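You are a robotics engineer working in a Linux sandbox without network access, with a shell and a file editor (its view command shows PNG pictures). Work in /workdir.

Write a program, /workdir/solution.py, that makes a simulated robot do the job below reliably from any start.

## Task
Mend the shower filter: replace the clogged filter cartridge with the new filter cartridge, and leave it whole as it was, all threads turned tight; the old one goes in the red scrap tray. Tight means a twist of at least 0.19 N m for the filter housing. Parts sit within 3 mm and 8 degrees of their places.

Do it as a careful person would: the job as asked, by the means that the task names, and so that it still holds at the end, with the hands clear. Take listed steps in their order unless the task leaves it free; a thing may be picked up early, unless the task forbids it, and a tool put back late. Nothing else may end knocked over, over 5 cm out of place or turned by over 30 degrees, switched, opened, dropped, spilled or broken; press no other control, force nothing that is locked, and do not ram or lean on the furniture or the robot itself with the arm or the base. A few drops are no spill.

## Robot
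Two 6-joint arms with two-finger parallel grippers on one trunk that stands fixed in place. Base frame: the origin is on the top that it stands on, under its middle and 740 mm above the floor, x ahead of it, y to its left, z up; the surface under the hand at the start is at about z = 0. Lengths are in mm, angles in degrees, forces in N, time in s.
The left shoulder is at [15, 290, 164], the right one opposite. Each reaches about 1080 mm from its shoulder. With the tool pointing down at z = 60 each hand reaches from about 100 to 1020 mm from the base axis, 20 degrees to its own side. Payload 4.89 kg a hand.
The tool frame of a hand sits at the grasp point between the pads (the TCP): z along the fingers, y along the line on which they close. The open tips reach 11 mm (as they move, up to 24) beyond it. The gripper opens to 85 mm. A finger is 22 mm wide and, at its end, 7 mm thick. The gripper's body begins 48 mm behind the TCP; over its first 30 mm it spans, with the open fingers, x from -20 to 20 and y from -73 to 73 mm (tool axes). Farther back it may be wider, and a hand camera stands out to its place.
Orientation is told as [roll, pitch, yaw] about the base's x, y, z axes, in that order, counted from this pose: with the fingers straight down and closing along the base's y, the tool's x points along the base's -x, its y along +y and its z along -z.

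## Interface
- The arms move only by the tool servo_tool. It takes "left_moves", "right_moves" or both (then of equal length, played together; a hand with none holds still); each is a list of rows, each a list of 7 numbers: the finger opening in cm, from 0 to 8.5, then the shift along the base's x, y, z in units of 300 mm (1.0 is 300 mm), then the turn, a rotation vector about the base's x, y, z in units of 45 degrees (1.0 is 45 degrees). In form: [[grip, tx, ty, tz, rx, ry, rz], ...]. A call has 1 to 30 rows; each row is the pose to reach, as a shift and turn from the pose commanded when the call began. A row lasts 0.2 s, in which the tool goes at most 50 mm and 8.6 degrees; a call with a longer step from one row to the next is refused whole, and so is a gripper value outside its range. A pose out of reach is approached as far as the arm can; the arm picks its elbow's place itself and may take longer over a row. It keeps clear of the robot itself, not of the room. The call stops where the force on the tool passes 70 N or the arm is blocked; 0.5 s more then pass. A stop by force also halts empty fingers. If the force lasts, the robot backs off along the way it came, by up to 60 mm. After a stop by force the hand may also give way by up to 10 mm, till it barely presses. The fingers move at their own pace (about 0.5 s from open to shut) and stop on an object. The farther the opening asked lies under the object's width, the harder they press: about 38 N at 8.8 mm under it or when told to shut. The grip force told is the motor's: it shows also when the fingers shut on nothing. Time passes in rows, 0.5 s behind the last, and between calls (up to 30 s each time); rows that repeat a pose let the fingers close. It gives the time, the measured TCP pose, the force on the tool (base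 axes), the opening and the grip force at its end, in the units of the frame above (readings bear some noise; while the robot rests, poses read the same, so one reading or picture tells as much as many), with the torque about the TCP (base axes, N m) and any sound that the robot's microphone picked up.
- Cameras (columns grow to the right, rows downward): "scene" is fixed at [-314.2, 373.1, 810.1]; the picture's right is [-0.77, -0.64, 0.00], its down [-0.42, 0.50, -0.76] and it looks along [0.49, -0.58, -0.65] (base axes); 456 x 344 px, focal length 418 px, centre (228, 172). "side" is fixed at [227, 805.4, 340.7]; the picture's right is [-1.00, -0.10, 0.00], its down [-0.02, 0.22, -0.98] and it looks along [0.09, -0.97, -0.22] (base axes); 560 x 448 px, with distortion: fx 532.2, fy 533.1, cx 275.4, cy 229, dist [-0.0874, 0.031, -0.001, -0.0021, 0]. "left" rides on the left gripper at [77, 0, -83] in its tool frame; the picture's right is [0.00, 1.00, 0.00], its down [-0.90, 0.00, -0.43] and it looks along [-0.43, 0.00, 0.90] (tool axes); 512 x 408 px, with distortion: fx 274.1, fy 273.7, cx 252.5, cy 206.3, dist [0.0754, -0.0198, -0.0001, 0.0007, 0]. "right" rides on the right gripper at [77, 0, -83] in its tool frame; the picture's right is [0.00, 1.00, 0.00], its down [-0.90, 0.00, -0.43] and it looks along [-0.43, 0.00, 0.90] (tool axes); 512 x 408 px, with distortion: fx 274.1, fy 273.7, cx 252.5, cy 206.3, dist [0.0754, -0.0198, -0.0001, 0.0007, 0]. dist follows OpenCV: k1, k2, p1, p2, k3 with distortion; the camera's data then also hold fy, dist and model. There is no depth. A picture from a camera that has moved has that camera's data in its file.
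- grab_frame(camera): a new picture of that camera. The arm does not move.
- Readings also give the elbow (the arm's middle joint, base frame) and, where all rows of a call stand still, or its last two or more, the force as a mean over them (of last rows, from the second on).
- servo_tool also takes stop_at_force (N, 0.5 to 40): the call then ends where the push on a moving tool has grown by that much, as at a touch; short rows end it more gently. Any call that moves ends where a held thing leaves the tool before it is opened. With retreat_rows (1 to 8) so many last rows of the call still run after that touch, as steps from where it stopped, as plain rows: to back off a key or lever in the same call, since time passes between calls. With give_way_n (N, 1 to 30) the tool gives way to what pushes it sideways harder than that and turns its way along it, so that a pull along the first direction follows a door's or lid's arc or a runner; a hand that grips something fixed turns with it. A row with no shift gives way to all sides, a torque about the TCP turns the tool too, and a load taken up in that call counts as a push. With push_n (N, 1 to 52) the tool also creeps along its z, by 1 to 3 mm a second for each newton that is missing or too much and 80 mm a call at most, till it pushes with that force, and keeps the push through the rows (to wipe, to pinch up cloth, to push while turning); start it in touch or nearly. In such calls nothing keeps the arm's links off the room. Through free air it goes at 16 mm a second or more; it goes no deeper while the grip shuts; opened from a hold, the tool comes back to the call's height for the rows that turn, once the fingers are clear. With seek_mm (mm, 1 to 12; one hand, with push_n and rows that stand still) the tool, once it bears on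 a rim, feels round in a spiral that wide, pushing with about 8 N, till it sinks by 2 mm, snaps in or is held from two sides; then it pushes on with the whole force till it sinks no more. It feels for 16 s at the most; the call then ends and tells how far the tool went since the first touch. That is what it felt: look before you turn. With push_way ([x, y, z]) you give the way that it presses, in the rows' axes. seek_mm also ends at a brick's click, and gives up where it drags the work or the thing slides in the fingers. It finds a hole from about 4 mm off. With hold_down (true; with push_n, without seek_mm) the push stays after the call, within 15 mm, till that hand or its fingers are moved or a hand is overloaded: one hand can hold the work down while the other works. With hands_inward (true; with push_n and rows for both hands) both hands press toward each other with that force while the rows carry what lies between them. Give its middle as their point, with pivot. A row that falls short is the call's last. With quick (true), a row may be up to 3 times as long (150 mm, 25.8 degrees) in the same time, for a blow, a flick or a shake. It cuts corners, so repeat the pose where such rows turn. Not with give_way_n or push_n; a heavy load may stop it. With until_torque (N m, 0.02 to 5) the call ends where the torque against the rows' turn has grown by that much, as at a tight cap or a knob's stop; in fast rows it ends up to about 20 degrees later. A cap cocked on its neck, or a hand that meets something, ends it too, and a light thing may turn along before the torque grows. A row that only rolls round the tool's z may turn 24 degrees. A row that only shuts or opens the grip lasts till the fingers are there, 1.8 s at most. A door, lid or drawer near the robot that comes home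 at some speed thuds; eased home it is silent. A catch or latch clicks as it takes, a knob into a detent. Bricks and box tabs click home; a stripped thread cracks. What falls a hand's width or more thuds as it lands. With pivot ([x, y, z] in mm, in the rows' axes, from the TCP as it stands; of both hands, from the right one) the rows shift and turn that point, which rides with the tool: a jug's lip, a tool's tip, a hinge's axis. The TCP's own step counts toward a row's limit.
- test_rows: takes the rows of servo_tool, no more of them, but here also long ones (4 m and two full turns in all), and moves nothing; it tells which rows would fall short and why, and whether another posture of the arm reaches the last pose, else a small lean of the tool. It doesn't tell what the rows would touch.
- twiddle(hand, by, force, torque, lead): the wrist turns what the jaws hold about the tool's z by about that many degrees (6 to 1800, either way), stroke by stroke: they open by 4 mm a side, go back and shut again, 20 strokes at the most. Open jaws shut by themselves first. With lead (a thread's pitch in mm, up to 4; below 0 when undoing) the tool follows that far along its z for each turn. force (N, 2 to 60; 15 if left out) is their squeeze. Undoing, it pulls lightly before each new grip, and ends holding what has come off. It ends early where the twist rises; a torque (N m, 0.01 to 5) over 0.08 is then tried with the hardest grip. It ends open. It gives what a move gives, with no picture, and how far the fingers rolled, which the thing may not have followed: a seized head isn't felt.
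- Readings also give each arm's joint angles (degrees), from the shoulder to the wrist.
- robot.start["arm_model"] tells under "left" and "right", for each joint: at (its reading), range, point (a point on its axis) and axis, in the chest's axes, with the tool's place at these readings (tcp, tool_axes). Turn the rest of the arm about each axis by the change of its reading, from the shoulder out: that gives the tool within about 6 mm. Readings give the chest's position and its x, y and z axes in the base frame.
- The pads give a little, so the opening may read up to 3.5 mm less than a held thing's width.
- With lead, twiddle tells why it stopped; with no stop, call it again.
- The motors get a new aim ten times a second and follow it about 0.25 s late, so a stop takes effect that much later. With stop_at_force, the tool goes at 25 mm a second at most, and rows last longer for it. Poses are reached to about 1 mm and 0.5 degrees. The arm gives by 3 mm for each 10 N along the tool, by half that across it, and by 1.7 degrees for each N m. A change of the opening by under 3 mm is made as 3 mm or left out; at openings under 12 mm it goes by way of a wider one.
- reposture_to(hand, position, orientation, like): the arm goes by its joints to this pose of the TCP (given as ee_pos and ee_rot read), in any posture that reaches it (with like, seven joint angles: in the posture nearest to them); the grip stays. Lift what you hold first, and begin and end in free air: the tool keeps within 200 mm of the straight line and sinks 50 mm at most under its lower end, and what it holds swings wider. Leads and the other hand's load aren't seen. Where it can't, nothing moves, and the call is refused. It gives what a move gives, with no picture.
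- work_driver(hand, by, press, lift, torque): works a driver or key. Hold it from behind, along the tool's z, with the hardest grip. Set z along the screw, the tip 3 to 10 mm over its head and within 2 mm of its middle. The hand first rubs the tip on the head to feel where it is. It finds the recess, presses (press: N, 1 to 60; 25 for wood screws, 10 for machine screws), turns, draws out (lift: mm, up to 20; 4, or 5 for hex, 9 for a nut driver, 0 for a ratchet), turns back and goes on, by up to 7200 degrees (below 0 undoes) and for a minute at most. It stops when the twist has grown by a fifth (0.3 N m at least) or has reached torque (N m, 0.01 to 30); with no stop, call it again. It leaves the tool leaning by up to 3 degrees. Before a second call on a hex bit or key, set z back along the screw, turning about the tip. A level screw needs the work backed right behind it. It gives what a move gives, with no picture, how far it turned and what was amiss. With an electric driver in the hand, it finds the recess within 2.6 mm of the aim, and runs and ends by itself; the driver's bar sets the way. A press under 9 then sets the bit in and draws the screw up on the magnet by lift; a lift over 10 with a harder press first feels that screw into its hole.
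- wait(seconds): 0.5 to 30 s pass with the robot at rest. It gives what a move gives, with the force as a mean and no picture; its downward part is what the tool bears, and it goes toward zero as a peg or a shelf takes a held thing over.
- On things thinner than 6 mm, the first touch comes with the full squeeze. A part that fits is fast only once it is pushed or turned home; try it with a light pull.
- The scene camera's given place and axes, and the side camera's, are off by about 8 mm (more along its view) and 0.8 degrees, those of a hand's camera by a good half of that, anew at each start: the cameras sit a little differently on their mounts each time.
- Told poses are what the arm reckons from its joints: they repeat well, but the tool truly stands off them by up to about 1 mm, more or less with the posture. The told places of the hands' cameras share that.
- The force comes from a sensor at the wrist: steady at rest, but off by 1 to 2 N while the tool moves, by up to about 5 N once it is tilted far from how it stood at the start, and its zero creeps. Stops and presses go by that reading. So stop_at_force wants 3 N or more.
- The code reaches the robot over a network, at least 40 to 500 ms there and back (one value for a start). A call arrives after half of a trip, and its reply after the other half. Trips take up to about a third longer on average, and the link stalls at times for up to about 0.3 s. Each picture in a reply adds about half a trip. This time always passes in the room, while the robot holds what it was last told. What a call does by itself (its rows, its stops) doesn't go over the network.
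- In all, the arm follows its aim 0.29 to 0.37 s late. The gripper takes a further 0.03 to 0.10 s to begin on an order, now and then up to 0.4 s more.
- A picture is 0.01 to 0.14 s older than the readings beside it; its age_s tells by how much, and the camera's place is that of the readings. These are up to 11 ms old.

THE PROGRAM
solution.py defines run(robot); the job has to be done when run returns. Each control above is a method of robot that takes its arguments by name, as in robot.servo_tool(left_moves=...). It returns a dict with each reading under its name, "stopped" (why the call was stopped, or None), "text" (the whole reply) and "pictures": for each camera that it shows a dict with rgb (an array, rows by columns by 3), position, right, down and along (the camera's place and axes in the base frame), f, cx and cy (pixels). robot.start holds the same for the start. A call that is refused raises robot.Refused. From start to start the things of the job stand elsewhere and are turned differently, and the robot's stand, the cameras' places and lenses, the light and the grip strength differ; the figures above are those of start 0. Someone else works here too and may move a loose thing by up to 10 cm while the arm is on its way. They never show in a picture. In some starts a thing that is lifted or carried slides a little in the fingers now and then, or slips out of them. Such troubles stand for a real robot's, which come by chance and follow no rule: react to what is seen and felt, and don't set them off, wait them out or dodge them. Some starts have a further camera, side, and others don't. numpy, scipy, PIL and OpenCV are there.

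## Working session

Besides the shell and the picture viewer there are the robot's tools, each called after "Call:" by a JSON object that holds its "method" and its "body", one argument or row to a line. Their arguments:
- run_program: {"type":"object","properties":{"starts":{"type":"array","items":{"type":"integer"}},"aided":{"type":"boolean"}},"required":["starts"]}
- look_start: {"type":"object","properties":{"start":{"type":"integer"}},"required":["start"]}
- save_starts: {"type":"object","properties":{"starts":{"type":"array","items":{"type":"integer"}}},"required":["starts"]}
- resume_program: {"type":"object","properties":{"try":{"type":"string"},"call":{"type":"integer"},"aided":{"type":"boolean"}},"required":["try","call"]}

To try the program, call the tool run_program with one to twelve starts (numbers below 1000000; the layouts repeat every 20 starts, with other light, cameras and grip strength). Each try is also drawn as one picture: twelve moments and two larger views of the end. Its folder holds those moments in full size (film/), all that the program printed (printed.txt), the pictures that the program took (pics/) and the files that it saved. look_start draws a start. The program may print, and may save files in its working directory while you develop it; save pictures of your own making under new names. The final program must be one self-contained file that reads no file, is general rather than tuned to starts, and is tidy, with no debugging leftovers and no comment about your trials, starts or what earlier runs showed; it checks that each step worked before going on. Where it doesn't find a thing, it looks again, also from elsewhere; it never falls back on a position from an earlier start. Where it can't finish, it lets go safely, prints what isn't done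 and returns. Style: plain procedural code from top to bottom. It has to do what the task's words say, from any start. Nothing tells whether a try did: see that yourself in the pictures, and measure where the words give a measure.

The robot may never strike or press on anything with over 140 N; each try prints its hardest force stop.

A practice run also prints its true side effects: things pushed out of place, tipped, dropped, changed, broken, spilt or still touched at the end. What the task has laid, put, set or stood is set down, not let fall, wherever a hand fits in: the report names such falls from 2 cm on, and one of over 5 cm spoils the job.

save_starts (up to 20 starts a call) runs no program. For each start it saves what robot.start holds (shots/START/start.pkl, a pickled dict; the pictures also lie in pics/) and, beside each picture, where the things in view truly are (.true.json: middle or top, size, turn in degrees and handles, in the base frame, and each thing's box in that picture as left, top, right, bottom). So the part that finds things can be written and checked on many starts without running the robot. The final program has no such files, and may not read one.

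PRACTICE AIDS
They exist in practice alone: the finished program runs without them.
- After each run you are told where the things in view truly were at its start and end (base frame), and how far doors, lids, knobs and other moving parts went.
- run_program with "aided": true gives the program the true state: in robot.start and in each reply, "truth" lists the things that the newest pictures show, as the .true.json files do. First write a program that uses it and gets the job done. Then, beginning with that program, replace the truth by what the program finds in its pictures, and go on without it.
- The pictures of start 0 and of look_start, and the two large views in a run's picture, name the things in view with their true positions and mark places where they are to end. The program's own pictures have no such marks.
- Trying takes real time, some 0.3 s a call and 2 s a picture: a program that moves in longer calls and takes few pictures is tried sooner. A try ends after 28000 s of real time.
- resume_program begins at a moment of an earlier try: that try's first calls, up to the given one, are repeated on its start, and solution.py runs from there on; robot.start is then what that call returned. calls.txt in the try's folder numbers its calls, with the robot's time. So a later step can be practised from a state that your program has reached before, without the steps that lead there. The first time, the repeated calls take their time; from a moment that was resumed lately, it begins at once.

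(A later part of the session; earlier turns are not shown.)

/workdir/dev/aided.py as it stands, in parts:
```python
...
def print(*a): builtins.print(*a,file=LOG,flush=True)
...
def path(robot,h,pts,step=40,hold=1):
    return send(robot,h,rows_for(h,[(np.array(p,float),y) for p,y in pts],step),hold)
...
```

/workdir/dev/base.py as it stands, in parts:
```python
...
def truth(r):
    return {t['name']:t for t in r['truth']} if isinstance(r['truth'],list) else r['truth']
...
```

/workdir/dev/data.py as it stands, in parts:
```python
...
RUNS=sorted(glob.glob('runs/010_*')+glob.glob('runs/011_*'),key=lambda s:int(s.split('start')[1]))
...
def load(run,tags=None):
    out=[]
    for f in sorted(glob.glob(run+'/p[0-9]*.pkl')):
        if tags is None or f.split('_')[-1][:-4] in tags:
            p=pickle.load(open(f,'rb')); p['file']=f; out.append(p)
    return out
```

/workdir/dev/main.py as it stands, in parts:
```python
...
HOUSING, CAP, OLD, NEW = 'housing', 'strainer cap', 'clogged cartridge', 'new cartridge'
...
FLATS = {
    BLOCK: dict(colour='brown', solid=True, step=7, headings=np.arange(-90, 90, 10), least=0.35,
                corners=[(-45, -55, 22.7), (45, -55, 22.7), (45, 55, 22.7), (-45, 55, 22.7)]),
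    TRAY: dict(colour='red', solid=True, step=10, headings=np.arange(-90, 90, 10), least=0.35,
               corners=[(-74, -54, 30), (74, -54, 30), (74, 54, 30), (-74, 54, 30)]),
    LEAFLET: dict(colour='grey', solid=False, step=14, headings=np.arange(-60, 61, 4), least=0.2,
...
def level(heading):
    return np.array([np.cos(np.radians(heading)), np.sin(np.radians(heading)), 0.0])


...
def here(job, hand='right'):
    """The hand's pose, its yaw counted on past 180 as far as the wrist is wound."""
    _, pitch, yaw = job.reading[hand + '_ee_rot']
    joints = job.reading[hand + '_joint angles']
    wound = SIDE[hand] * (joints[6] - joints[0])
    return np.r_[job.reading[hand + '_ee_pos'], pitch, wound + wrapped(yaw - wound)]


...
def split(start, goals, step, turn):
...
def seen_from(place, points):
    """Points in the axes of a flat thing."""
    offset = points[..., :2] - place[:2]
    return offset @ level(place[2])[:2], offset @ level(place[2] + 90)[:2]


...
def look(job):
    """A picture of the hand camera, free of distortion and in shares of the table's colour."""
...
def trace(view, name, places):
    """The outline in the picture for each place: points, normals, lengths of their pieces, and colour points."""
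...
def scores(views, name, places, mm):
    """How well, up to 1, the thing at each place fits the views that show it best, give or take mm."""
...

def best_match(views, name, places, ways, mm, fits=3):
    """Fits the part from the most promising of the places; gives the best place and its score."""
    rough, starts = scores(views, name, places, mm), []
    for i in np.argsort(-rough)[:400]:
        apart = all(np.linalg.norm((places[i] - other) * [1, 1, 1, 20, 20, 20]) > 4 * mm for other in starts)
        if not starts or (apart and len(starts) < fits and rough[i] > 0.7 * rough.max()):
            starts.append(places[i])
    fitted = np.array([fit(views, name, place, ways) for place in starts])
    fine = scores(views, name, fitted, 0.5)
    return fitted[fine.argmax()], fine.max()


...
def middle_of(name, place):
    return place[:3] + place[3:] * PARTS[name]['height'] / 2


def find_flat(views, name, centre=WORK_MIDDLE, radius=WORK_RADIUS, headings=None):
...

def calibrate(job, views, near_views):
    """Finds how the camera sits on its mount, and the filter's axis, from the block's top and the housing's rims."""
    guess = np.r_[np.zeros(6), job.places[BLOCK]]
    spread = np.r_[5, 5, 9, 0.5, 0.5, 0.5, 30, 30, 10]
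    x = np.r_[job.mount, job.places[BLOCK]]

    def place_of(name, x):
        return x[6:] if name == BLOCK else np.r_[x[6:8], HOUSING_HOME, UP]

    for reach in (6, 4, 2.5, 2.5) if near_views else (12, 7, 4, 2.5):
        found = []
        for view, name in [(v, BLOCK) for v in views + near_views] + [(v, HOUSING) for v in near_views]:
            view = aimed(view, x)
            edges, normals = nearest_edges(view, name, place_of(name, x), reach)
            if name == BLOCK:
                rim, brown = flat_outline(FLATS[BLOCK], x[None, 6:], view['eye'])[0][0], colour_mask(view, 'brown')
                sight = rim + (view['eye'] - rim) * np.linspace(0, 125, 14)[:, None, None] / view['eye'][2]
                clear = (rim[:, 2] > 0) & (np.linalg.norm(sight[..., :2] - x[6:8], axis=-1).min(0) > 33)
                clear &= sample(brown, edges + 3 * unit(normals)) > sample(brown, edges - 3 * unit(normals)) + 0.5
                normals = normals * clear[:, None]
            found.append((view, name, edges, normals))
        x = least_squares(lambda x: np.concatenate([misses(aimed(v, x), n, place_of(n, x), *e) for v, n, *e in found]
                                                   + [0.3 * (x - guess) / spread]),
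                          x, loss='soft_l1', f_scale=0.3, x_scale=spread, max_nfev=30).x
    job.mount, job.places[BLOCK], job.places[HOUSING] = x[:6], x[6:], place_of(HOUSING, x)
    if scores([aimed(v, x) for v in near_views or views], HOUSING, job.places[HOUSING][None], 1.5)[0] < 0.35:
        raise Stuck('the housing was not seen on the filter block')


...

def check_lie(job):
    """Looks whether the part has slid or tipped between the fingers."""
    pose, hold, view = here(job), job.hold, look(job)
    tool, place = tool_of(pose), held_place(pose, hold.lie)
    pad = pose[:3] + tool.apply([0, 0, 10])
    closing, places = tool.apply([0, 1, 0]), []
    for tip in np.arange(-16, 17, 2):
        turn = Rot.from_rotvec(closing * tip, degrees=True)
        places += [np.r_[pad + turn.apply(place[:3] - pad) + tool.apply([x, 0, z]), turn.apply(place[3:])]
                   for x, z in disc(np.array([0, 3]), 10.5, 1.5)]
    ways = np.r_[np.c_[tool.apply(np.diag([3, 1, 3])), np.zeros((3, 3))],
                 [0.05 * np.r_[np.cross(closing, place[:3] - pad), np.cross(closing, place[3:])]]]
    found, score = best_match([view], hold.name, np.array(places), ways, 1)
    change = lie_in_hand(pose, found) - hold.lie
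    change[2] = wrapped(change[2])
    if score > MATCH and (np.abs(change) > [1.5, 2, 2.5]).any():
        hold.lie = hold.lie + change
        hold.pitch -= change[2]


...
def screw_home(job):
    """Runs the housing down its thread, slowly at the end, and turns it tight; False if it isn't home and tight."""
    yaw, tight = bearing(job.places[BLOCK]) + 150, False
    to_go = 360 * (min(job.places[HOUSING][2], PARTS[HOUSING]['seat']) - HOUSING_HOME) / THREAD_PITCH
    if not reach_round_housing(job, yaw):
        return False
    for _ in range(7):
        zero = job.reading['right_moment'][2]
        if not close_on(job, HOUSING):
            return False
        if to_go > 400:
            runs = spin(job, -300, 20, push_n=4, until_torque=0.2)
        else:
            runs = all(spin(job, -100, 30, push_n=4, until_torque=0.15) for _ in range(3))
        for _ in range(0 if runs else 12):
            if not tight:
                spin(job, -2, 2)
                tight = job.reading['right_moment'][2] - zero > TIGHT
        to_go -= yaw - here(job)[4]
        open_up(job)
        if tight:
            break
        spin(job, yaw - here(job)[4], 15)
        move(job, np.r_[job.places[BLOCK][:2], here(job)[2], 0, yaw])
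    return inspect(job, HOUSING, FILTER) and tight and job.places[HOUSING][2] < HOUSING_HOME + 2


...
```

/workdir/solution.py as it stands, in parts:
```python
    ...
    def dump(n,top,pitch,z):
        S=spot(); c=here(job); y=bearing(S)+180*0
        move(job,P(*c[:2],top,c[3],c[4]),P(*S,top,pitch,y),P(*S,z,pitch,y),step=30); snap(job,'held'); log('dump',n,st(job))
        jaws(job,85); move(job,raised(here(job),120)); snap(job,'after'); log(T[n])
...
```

```bash
cd /workdir && cat dev/data.py dev/pm.py && sed -n 1,200p dev/exp1.py && ls runs/012_start102 runs/012_start102/* | head -80
```

```text
import glob, pickle, numpy as np
RUNS=sorted(glob.glob('runs/010_*')+glob.glob('runs/011_*'),key=lambda s:int(s.split('start')[1]))
NAMES={'H':'filter housing','C':'strainer cap','O':'clogged filter cartridge','N':'new filter cartridge'}
def load(run,tags=None):
    out=[]
    for f in sorted(glob.glob(run+'/p[0-9]*.pkl')):
        if tags is None or f.split('_')[-1][:-4] in tags:
            p=pickle.load(open(f,'rb')); p['file']=f; out.append(p)
    return out
import sys, cv2, numpy as np, pickle
def montage(ims,cols,sc,out,names=None):
    ims=[cv2.resize(i,None,fx=sc,fy=sc,interpolation=cv2.INTER_CUBIC if sc>1 else cv2.INTER_AREA) for i in ims]
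    h=max(i.shape[0] for i in ims); w=max(i.shape[1] for i in ims)
    rows=(len(ims)+cols-1)//cols
    W=np.zeros((rows*h,cols*w,3),np.uint8)
    for k,i in enumerate(ims):
        i=np.ascontiguousarray(i if i.ndim==3 else cv2.cvtColor(i,cv2.COLOR_GRAY2BGR))
        if names: cv2.putText(i,names[k][-34:],(4,12),0,0.4,(0,255,255),1)
        W[(k//cols)*h:(k//cols)*h+i.shape[0],(k%cols)*w:(k%cols)*w+i.shape[1]]=i
    cv2.imwrite(out,W)
if __name__=='__main__':
    fs=sys.argv[3:]
    montage([pickle.load(open(f,'rb'))['rgb'][:,:,::-1] for f in fs],int(sys.argv[1]),float(sys.argv[2]),'pics/m.png',[f[5:-4] for f in fs])
import pickle, types
SIDE={'left':1,'right':-1}; ARM_BASE=np.array([60.,420]); WRIST_OFFSET=133
LOG=open('log.txt','w'); N=[0]; T={}
def log(*a): print(*a,file=LOG,flush=True)
def snap(job,tag):
    job.reading=job.robot.wait(seconds=0.5)
    r=job.robot.grab_frame(camera='right'); p=dict(r['pictures']['right'])
    for t in r.get('truth') or []: T[t['name']]=t
    p.update(truth=dict(T),tcp=here(job)[:3],rot=job.reading['right_ee_rot'],opening=job.reading['right_opening'],tag=tag)
    N[0]+=1; pickle.dump(p,open(f'p{N[0]:02d}_{tag}.pkl','wb'))
    if N[0]==1: log(list(r))
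P=lambda *a: np.array(a,float)
def st(job): 
    r=job.reading; return f"{np.round(here(job),1)} F={r['right_wrist_force']} op={r['right_opening']} gf={r['right_grasp_force']} {r['stopped']}"
def overview(job):
    c=here(job); move(job,P(c[0],c[1],300,c[3],c[4]))
    for p in (P(230,-170,420,0,0),P(230,110,420,0,0),P(400,-30,420,0,170)):
        move(job,p,step=48); snap(job,'survey')
def run(robot):
    job=types.SimpleNamespace(robot=robot,reading=robot.start,grip={'left':85,'right':85})
    for t in robot.start['truth']: T[t['name']]=t
    H,C,O,Nw='filter housing','strainer cap','clogged filter cartridge','new filter cartridge'
    park_left_arm(job); c=here(job); move(job,P(c[0],c[1],420,0,0))
    for p in (P(230,-170,420,0,0),P(230,110,420,0,0),P(400,-30,420,0,170)):
        move(job,p,step=48); snap(job,'survey')
    A=P(*T[H]['centre'][:2]); b=bearing(A)
    for y,z in ((135,300),(45,220),(-45,300),(-135,220)):
        a=np.radians(b+y); move(job,P(*(A+45*P(np.cos(a),np.sin(a))),z,0,b+y)); snap(job,'cal')
    move(job,P(*A,220,0,b+30),P(*A,138,0,b+30),step=20); snap(job,'atH0')
    move(job,P(*A,138,0,b-150)); snap(job,'atH0')
    for k in range(7):
        jaws(job,44); spin(job,300,15,push_n=4,push_way=[0,0,1])
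        if move(job,raised(here(job),6),step=2,stop_at_force=6): break
        jaws(job,72); spin(job,-300,13)
    log(st(job))
    def gap(X):
        d=[np.hypot(*(X-A))-75,np.hypot(*(X-T['scrap']['top'][:2]))-90,np.hypot(*X)-100,A[0]+80-X[0]+30,np.hypot(*(X-[60,-420]))-230]
        return min(d+[np.hypot(*(X-T[n]['centre'][:2]))-45 for n in (H,C,O,Nw)])
    def spot(): return max((P(x,y) for x in range(120,450,15) for y in range(-330,300,15)),key=lambda X:min(gap(X),100)-0.05*np.hypot(*(X-A)))
    def dump(n,top,pitch,z):
        S=spot(); c=here(job); y=bearing(S)+180*0
        move(job,P(*c[:2],top,c[3],c[4]),P(*S,top,pitch,y),P(*S,z,pitch,y),step=30); snap(job,'held'); log('dump',n,st(job))
        jaws(job,85); move(job,raised(here(job),120)); snap(job,'after'); log(T[n])
    # housing: stand it, look from the side, then tip it
    S=spot(); c=here(job); y=bearing(S)
    move(job,P(*c[:2],230,0,c[4]),P(*S,230,0,y),P(*S,90,0,y),step=30); move(job,P(*S,70,0,y),step=3,stop_at_force=4); jaws(job,85); move(job,P(*S,200,0,y))
    u=P(np.cos(np.radians(y)),np.sin(np.radians(y)))
    for pitch,z in ((-45,70),(-30,75)):
        move(job,P(*S,200,pitch,y)); move(job,P(*S,z,pitch,y),step=10,stop_at_force=8); snap(job,'sideH'); log(st(job)); move(job,P(*S,200,pitch,y))
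    move(job,P(*S,200,0,y),P(*S,76,0,y),step=20); jaws(job,44); move(job,P(*S,120,0,y),P(*S,100,55,y),P(*S,72,55,y),step=10); jaws(job,85); move(job,raised(here(job),120)); snap(job,'after'); log(T[H])
    c=here(job); move(job,P(*c[:2],240,0,c[4]),P(*A,240,0,b),P(*A,146,0,b),step=20); jaws(job,37); dump(C,200,65,75)
    c=here(job); move(job,P(*c[:2],240,0,c[4]),P(*A,240,0,b),P(*A,126,0,b),step=20); jaws(job,32); dump(O,200,50,70)
    overview(job)
    X=P(*T[Nw]['centre'][:2]); y=bearing(X)
    for pitch in (0,30,45,-30): log('reach',pitch,[int(in_reach(job,P(*X,300,pitch,y+d),P(*X,60,pitch,y+d))) for d in range(-165,166,30)])
    for n in (H,C,O):
        X=P(*T[n]['centre'][:2]); y=bearing(X)
        for d in (-60,60):
            move(job,P(*X,260,0,y+d),P(*X,130,0,y+d)); snap(job,'fallen'); move(job,P(*X,260,0,y+d))
runs/012_start102/calls.txt
runs/012_start102/film.png
runs/012_start102/log.txt
runs/012_start102/p01_survey.pkl
runs/012_start102/p02_survey.pkl
runs/012_start102/p03_survey.pkl
runs/012_start102/p04_cal.pkl
runs/012_start102/p05_cal.pkl
runs/012_start102/p06_cal.pkl
runs/012_start102/p07_cal.pkl
runs/012_start102/p08_atH0.pkl
runs/012_start102/p09_atH0.pkl
runs/012_start102/p10_sideH.pkl
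runs/012_start102/p11_sideH.pkl
runs/012_start102/p12_after.pkl
runs/012_start102/p13_held.pkl
runs/012_start102/p14_after.pkl
runs/012_start102/p15_held.pkl
runs/012_start102/p16_after.pkl
runs/012_start102/p17_survey.pkl
runs/012_start102/p18_survey.pkl
runs/012_start102/p19_survey.pkl
runs/012_start102/p20_fallen.pkl
runs/012_start102/p21_fallen.pkl
runs/012_start102/p22_fallen.pkl
runs/012_start102/p23_fallen.pkl
runs/012_start102/p24_fallen.pkl
runs/012_start102/p25_fallen.pkl
runs/012_start102/printed.txt
runs/012_start102/solution.py

runs/012_start102:
calls.txt
film
film.png
log.txt
p01_survey.pkl
p02_survey.pkl
p03_survey.pkl
p04_cal.pkl
p05_cal.pkl
p06_cal.pkl
p07_cal.pkl
p08_atH0.pkl
p09_atH0.pkl
p10_sideH.pkl
p11_sideH.pkl
p12_after.pkl
p13_held.pkl
p14_after.pkl
p15_held.pkl
p16_after.pkl
p17_survey.pkl
p18_survey.pkl
p19_survey.pkl
p20_fallen.pkl
p21_fallen.pkl
p22_fallen.pkl
p23_fallen.pkl
p24_fallen.pkl
p25_fallen.pkl
pics
printed.txt
solution.py

runs/012_start102/film:
00_0s.png
01_18s.png
02_31s.png
03_55s.png
04_67s.png
05_87s.png
06_101s.png
07_124s.png
08_142s.png
09_171s.png
10_191s.png
11_228s.png

runs/012_start102/pics:
```

```bash
cd /workdir && cat runs/012_start102/calls.txt | head -30; cat shots/0/pics/*scene.true.json | head -c 3000; ls shots | head -30
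```

```text
1 6.0 s servo_tool
2 6.9 s servo_tool
3 8.7 s servo_tool
4 9.8 s wait
5 9.9 s grab_frame
6 11.9 s servo_tool
7 13.1 s wait
8 13.2 s grab_frame
9 18.4 s servo_tool
10 19.5 s wait
11 19.6 s grab_frame
12 21.4 s servo_tool
13 22.5 s wait
14 22.6 s grab_frame
15 25.8 s servo_tool
16 26.9 s wait
17 27.0 s grab_frame
18 30.2 s servo_tool
19 31.3 s wait
20 31.4 s grab_frame
21 34.7 s servo_tool
22 35.8 s wait
23 35.9 s grab_frame
24 41.9 s servo_tool
25 43.0 s wait
26 43.1 s grab_frame
27 48.5 s servo_tool
28 49.6 s wait
29 49.7 s grab_frame
30 51.1 s servo_tool
{"time_s": 0.0, "things": [{"name": "new filter cartridge", "centre": [103.0, -122.0, 40.0], "size": [42.0, 42.0, 80.0], "yaw": 71.0, "tilt": 0, "foot_top_z": [0.0, 80.0], "box": [219, 229, 237, 263]}, {"name": "strainer cap", "centre": [255.0, -80.0, 128.0], "size": [42.0, 42.0, 13.0], "yaw": -90.0, "tilt": 0, "foot_top_z": [122.0, 135.0]}, {"name": "filter housing", "centre": [255.0, -80.0, 110.0], "size": [59.0, 58.0, 96.0], "yaw": -90.0, "tilt": 0, "foot_top_z": [62.0, 158.0], "box": [154, 186, 182, 228]}, {"name": "clogged filter cartridge", "centre": [255.0, -80.0, 90.0], "size": [42.0, 42.0, 80.0], "yaw": -90.0, "tilt": 0, "foot_top_z": [50.0, 130.0], "box": [159, 204, 178, 223]}, {"name": "scrap", "top": [215.0, 130.0, 4.0], "size": [144.0, 104.0], "yaw": -80.0}, {"name": "leaflet", "centre": [447.0, -98.0, 133.0], "size": [420.0, 193.0, 265.0], "yaw": -83.0, "tilt": 0, "foot_top_z": [0.0, 265.0], "box": [61, 79, 200, 265]}, {"name": "red scrap tray", "centre": [215.0, 130.0, 15.0], "size": [150.0, 110.0, 30.0], "yaw": -80.0, "tilt": 0, "foot_top_z": [0.0, 30.0], "box": [94, 260, 155, 328]}]}0
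1
10
11
12
13
14
15
16
17
18
19
2
3
4
5
6
7
8
9
```

View /workdir/start0/pics/000_scene.png

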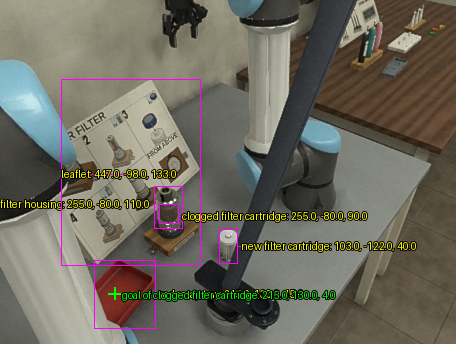

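```bash
cd /workdir && cat > dev/off.py <<'EOF'
"""Offline helpers: views from pickled pictures, through main.py's own code."""
import sys, pickle, glob, time, numpy as np, cv2
sys.path.insert(0,'/workdir/dev')
from types import SimpleNamespace
import main as M
from data import *
from pm import montage
from scipy.spatial.transform import Rotation as Rot
np.set_printoptions(precision=1,suppress=True,linewidth=200)
TN={M.HOUSING:'filter housing',M.CAP:'strainer cap',M.OLD:'clogged filter cartridge',M.NEW:'new filter cartridge'}
def newjob():
    return SimpleNamespace(robot=None,reading=None,grip={'left':85,'right':85},mount=np.zeros(6),table_colour=None,places={},hold=None,done=set(),housing_turn=0,hands_on=False)
def view_of(job,p):
    rot=p['rot']
    rd=p.get('reading') or {'right_ee_pos':p['tcp'],'right_ee_rot':rot,'right_opening':p['opening'],'right_joint angles':[0,0,0,0,0,0,-rot[2]]}
    job.robot=SimpleNamespace(wait=lambda seconds:rd,grab_frame=lambda camera:{'pictures':{'right':p}})
    v=M.look(job); v['rgb']=p['rgb']; v['p']=p
    return v
def draw(job,view,things,sc=1.5):
    im=np.clip(view['img']*job.table_colour,0,255).astype(np.uint8)[:,:,::-1]
    im=np.ascontiguousarray(cv2.resize(im,None,fx=sc,fy=sc,interpolation=cv2.INTER_CUBIC))
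    cols=[(0,255,0),(0,255,255),(255,0,255),(255,255,0),(0,0,255),(255,0,0),(255,255,255)]
    for k,(n,pl) in enumerate(things):
        if pl is None: continue
        uv=M.trace(view,n,np.array(pl,float)[None])[0][0]
        for u in uv:
            if np.abs(u).max()<3000: cv2.circle(im,(int(round((u[0]+.5)*sc-.5)),int(round((u[1]+.5)*sc-.5))),1,cols[k%7],-1)
    return im
EOF
cat > dev/t8.py <<'EOF'
from off import *
for run in RUNS+sorted(glob.glob('runs/012*')):
    ps=load(run,['survey'])[:3]
    if not ps: continue
    job=newjob()
    if 'rot' not in ps[0]: print(list(ps[0])); break
    vs=[view_of(job,p) for p in ps]
    T=ps[-1]['truth']
    t=time.time()
    b=M.find_flat(vs,M.BLOCK); l=M.find_flat(vs,M.LEAFLET); tr=M.find_flat(vs,M.TRAY)
    def sc(n,p): return None if p is None else round(float(M.scores(vs,n,p[None],M.FLATS[n]['step']/4)[0]),2)
    L=T['leaflet']; lh=(L['yaw']+90+90)%180-90
    lf=np.r_[L['centre'][:2],0]-M.level(lh)*96.5
    print(run[5:],len(ps),'B',None if b is None else b[:2]-T['filter housing']['centre'][:2],sc(M.BLOCK,b),'T',None if tr is None else np.r_[tr[:2]-T['scrap']['top'][:2],(tr[2]-T['scrap']['yaw']+90)%180-90],sc(M.TRAY,tr),'L',None if l is None else np.r_[M.seen_from(np.r_[lf[:2],lh],l),l[2]-lh],sc(M.LEAFLET,l),sc(M.LEAFLET,np.r_[lf[:2],lh]),round(time.time()-t,1),flush=True)
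EOF
python3 - <<'EOF'
import pickle,glob
for f in ['runs/010_start1','runs/011_start10']:
    fs=sorted(glob.glob(f+'/p[0-9]*.pkl'))
    print([x.split('/')[-1] for x in fs][:12])
    p=pickle.load(open(fs[0],'rb')); print(list(p)); print(p['tcp'], p.get('rot'), p.get('yaw'))
EOF
python3 dev/t8.py
```

```text
['p01_survey.pkl', 'p02_cal.pkl', 'p03_cal.pkl', 'p04_cal.pkl', 'p05_cal.pkl', 'p06_atH0.pkl', 'p07_heldH.pkl', 'p08_leftH.pkl', 'p09_hoverC.pkl', 'p10_atC.pkl', 'p11_heldC.pkl', 'p12_leftC.pkl']
['position', 'right', 'down', 'along', 'f', 'cx', 'cy', 'fy', 'dist', 'model', 'age_s', 'rgb', 'truth', 'hand', 'tcp', 'rot', 'opening', 'tag']
[219.5 -30.  420.3] [-0.1, -0.1, 0.0] None
['p01_survey.pkl', 'p02_cal.pkl', 'p03_cal.pkl', 'p04_cal.pkl', 'p05_cal.pkl', 'p06_atH0.pkl', 'p07_heldH.pkl', 'p08_leftH.pkl', 'p09_hoverC.pkl', 'p10_atC.pkl', 'p11_heldC.pkl', 'p12_leftC.pkl']
['position', 'right', 'down', 'along', 'f', 'cx', 'cy', 'fy', 'dist', 'model', 'age_s', 'rgb', 'truth', 'hand', 'tcp', 'rot', 'opening', 'tag']
[219.2 -30.3 420.4] [-0.1, 0.0, 0.1] None
010_start1 1 B None None T None None L [ 4.3 -0.8 -2. ] 0.6 0.58 1.7
010_start2 1 B None None T None None L [ 1.  -6.4 -1. ] 0.61 0.53 1.6
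010_start3 1 B None None T None None L [ 5.9 -2.6  1. ] 0.61 0.47 1.6
010_start4 1 B None None T None None L [ 1.6 -6.6  0. ] 0.6 0.56 1.6
010_start5 1 B None None T None None L [6.3 3.5 0. ] 0.58 0.44 1.7
010_start6 1 B None None T None None L [ 1.  -2.6 -1. ] 0.76 0.69 1.7
011_start7 1 B None None T None None L [ 14.5 115.9  -1. ] 0.49 -0.23 1.7
011_start8 1 B None None T None None L [-0.6  5.3 -2. ] 0.59 0.56 1.7
011_start10 1 B None None T None None L [ 1.4  5.4 -1. ] 0.64 0.55 1.7
011_start11 1 B None None T None None L [  7.6 113.5   0. ] 0.44 0.35 1.8
011_start12 1 B None None T None None L [ 1.3 -7.7 -1. ] 0.82 0.48 1.7
011_start13 1 B None None T None None L [ 3.5 10.1 -2. ] 0.62 0.53 1.8
011_start14 1 B None None T None None L [1.8 4.3 1. ] 0.72 0.59 1.7
011_start15 1 B None None T None None L [-5.8 -2.6 -1. ] 0.75 0.68 1.8
011_start16 1 B None None T None None L [-5.1  3.4 -1. ] 0.57 0.46 1.7
011_start17 1 B None None T None None L [5.1 0.  0. ] 0.65 0.49 1.9
011_start18 1 B None None T None None L [ -1.3  -9.  -13. ] 0.28 0.4 1.7
011_start19 1 B None None T None None L [-1.  -7.9  0. ] 0.63 0.54 1.7
012_start102 3 B [1. 0.] 0.61 T [ 1.  -3.5  0. ] 0.69 L [-2.  -2.5  0. ] 0.56 0.54 7.0
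012_start109 3 B [ 3.  -6.8] 0.45 T [ 1.5 -0.5  0. ] 0.49 L [12.9 -3.5  2. ] 0.4 0.1 7.7
012_start113 3 B [0.5 0.2] 0.68 T [1. 1. 0.] 0.96 L [-0.9 -0.  -1. ] 0.67 0.67 8.3
```

```bash
cd /workdir && cat > dev/wrap.py <<'EOF'


# ================================================================ dev wrapper
import pickle as _pk, time as _time, traceback as _tb, functools as _ft
_LOG=open('log.txt','w'); _S=SimpleNamespace(n=0,depth=0,truth={},job=None,clock=0,calls=0,stack=[],reading=None,count={})
np.set_printoptions(precision=1,suppress=True,linewidth=200)
_TN={HOUSING:'filter housing',CAP:'strainer cap',OLD:'clogged filter cartridge',NEW:'new filter cartridge'}
def _log(*a): print(f'{_S.clock:6.1f} c{_S.calls:<3d}'+'  '*_S.depth,*a,file=_LOG,flush=True)
def _fmt(v):
    if isinstance(v,np.ndarray): return np.array2string(v,precision=2 if v.size==6 else 1,suppress_small=True) if v.size<8 else f'arr{v.shape}'
    if isinstance(v,(float,np.floating)): return f'{v:.2f}'
    if isinstance(v,SimpleNamespace): return ''
    if isinstance(v,dict): return 'view' if 'img' in v else '{'+', '.join(f'{k}:{_fmt(x)}' for k,x in v.items())+'}'
    if isinstance(v,(list,tuple)): return f'{len(v)}v' if len(v) and isinstance(v[0],dict) else '('+', '.join(_fmt(x) for x in v)+')'
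    return str(v)
class _Proxy:
    def __init__(s,robot): s._r=robot; s.start=robot.start; s.Refused=robot.Refused
    def __getattr__(s,name):
        f=getattr(s._r,name)
        def call(**k):
            r=f(**k); _S.calls+=1
            if 'clock' in r: _S.clock=r['clock']; _S.reading={a:b for a,b in r.items() if a not in('pictures','truth')}
            if r.get('stopped'): _log('STOP',name,{a:b for a,b in k.items() if 'moves' not in a},r['stopped'][:110],r.get('right_ee_pos'),r.get('right_wrist_force'),r.get('right_moment'))
            if name=='grab_frame':
                now={t['name']:t for t in r.get('truth') or []}; _S.truth.update(now); _S.now=now
                p=dict(r['pictures']['right']); rd=_S.reading; _S.n+=1; j=_S.job
                p.update(truth=dict(_S.truth),now=now,tcp=rd['right_ee_pos'],rot=rd['right_ee_rot'],opening=rd['right_opening'],reading=rd,tag=_S.stack[-1] if _S.stack else '',
                         mount=j.mount,places=dict(j.places),hold=j.hold and dict(vars(j.hold)),table=j.table_colour)
                _pk.dump(p,open(f"p{_S.n:02d}_{p['tag'].replace('_','')}.pkl",'wb')); _log('pic',_S.n,np.array(rd['right_ee_pos']),rd['right_ee_rot'])
            return r
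        return call
def _err(name,place):
    t=_S.truth.get(_TN.get(name))
    if place is None or t is None: return ''
    return f"err {middle_of(name,place)-t['centre']} tilt {np.degrees(np.arccos(np.clip(place[5],-1,1))):.0f}/{t.get('tilt')}"+('' if _TN[name] in _S.now else ' (old truth)')
def _wrap(name,enter=True,extra=None):
    f=globals()[name]
    @_ft.wraps(f)
    def g(*a,**k):
        if a and isinstance(a[0],SimpleNamespace): _S.job=a[0]
        args=' '.join(_fmt(x) for x in a)+(' '+str(k) if k else '')
        _S.count[name]=_S.count.get(name,0)+1
        if name in _BEFORE: _BEFORE[name](*a)
        if enter: _log('>',name,args); _S.depth+=1; _S.stack.append(name)
        t=_time.process_time()
        try: r=f(*a,**k)
        finally:
            if enter: _S.depth-=1; _S.stack.pop()
        t=_time.process_time()-t
        _log('<' if enter else '=',name,'' if enter else args,'->',_fmt(r),extra(r,*a) if extra else '',f'cpu {t:.1f}' if t>1 else '')
        if name in _AFTER: _AFTER[name](r,*a)
        return r
    globals()[name]=g
_BEFORE={}; _AFTER={}
def _state(r,job,*a): 
    d=job.reading; return f"at {here(job)} op {d['right_opening']} gf {d['right_grasp_force']} F {d['right_wrist_force']} M {d['right_moment'][2]}"
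def _places(r,job,*a): return '; '.join(f'{n[:7]} {_fmt(p[:3])} {_err(n,p)}' for n,p in job.places.items())
for _n in 'transfer take put unscrew screw_home assemble set_down_anywhere inspect'.split(): _wrap(_n)
for _n in 'survey look_round'.split(): _wrap(_n,extra=_places)
_wrap('check_lie',extra=lambda r,j:_fmt(j.hold.lie)+f' pitch {j.hold.pitch:.1f}')
_wrap('calibrate',False,lambda r,j,*a:_fmt(j.mount)+_err(HOUSING,j.places[HOUSING]))
_wrap('best_match',False,lambda r,v,n,*a:_err(n,r[0]))
for _n in 'find_flat plan_grasp plan_put'.split(): _wrap(_n,False)
for _n in 'close_on lower open_up'.split(): _wrap(_n,False,_state)
_run=run
def run(robot):
    _S.truth.update({t['name']:t for t in robot.start.get('truth') or []})
    try: _run(_Proxy(robot))
    except Exception: _log(_tb.format_exc()); print(_tb.format_exc()[-600:])
    _log('end')
EOF
cat > dev/inj_survey.py <<'EOF'
def _stop(*a): raise RuntimeError('survey only')
_AFTER['survey']=_stop
EOF
cat > dev/mk.sh <<'EOF'
#!/bin/sh
cd /workdir; cat dev/main.py dev/wrap.py $@ > solution.py; python3 -m pyflakes solution.py 2>/dev/null; python3 -c "import ast;ast.parse(open('solution.py').read())"
EOF
chmod +x dev/mk.sh; dev/mk.sh; python3 -c "import pyflakes" 
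```

```text
Traceback (most recent call last):
  File "<string>", line 1, in <module>
    import pyflakes
ModuleNotFoundError: No module named 'pyflakes'
```

Call:
{"method": "run_program", "body": {
  "starts": [0],
  "aided": true
}}

```text
start 0: the program ran to its end; ended at 884 s after 552 calls; force stops 0; side effects: none; picture: runs/013_start0/film.png
truly, at the start (base frame, mm): new filter cartridge middle [103.0, -122.0, 40.0], turned 71.0 degrees; strainer cap middle [255.0, -80.0, 128.0], turned -90.0 degrees; filter housing middle [255.0, -80.0, 110.0], turned -90.0 degrees; clogged filter cartridge middle [255.0, -80.0, 90.0], turned -90.0 degrees; scrap top [215.0, 130.0, 4.0], turned -80.0 degrees; leaflet middle [447.0, -98.0, 133.0], turned -83.0 degrees; red scrap tray middle [215.0, 130.0, 15.0], turned -80.0 degrees
truly, at the end (base frame, mm): new filter cartridge middle [255.0, -81.0, 90.0], turned 71.0 degrees; strainer cap middle [255.0, -80.0, 128.0], turned 14.0 degrees; filter housing middle [255.0, -80.0, 110.0], turned -85.0 degrees; clogged filter cartridge middle [215.0, 130.0, 44.0], turned -90.0 degrees; scrap top [215.0, 130.0, 4.0], turned -80.0 degrees; red scrap tray middle [215.0, 130.0, 15.0], turned -80.0 degrees; leaflet middle [447.0, -98.0, 133.0], turned -83.0 degrees
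The filter is mended and tight, and the clogged cartridge is in the tray.
```

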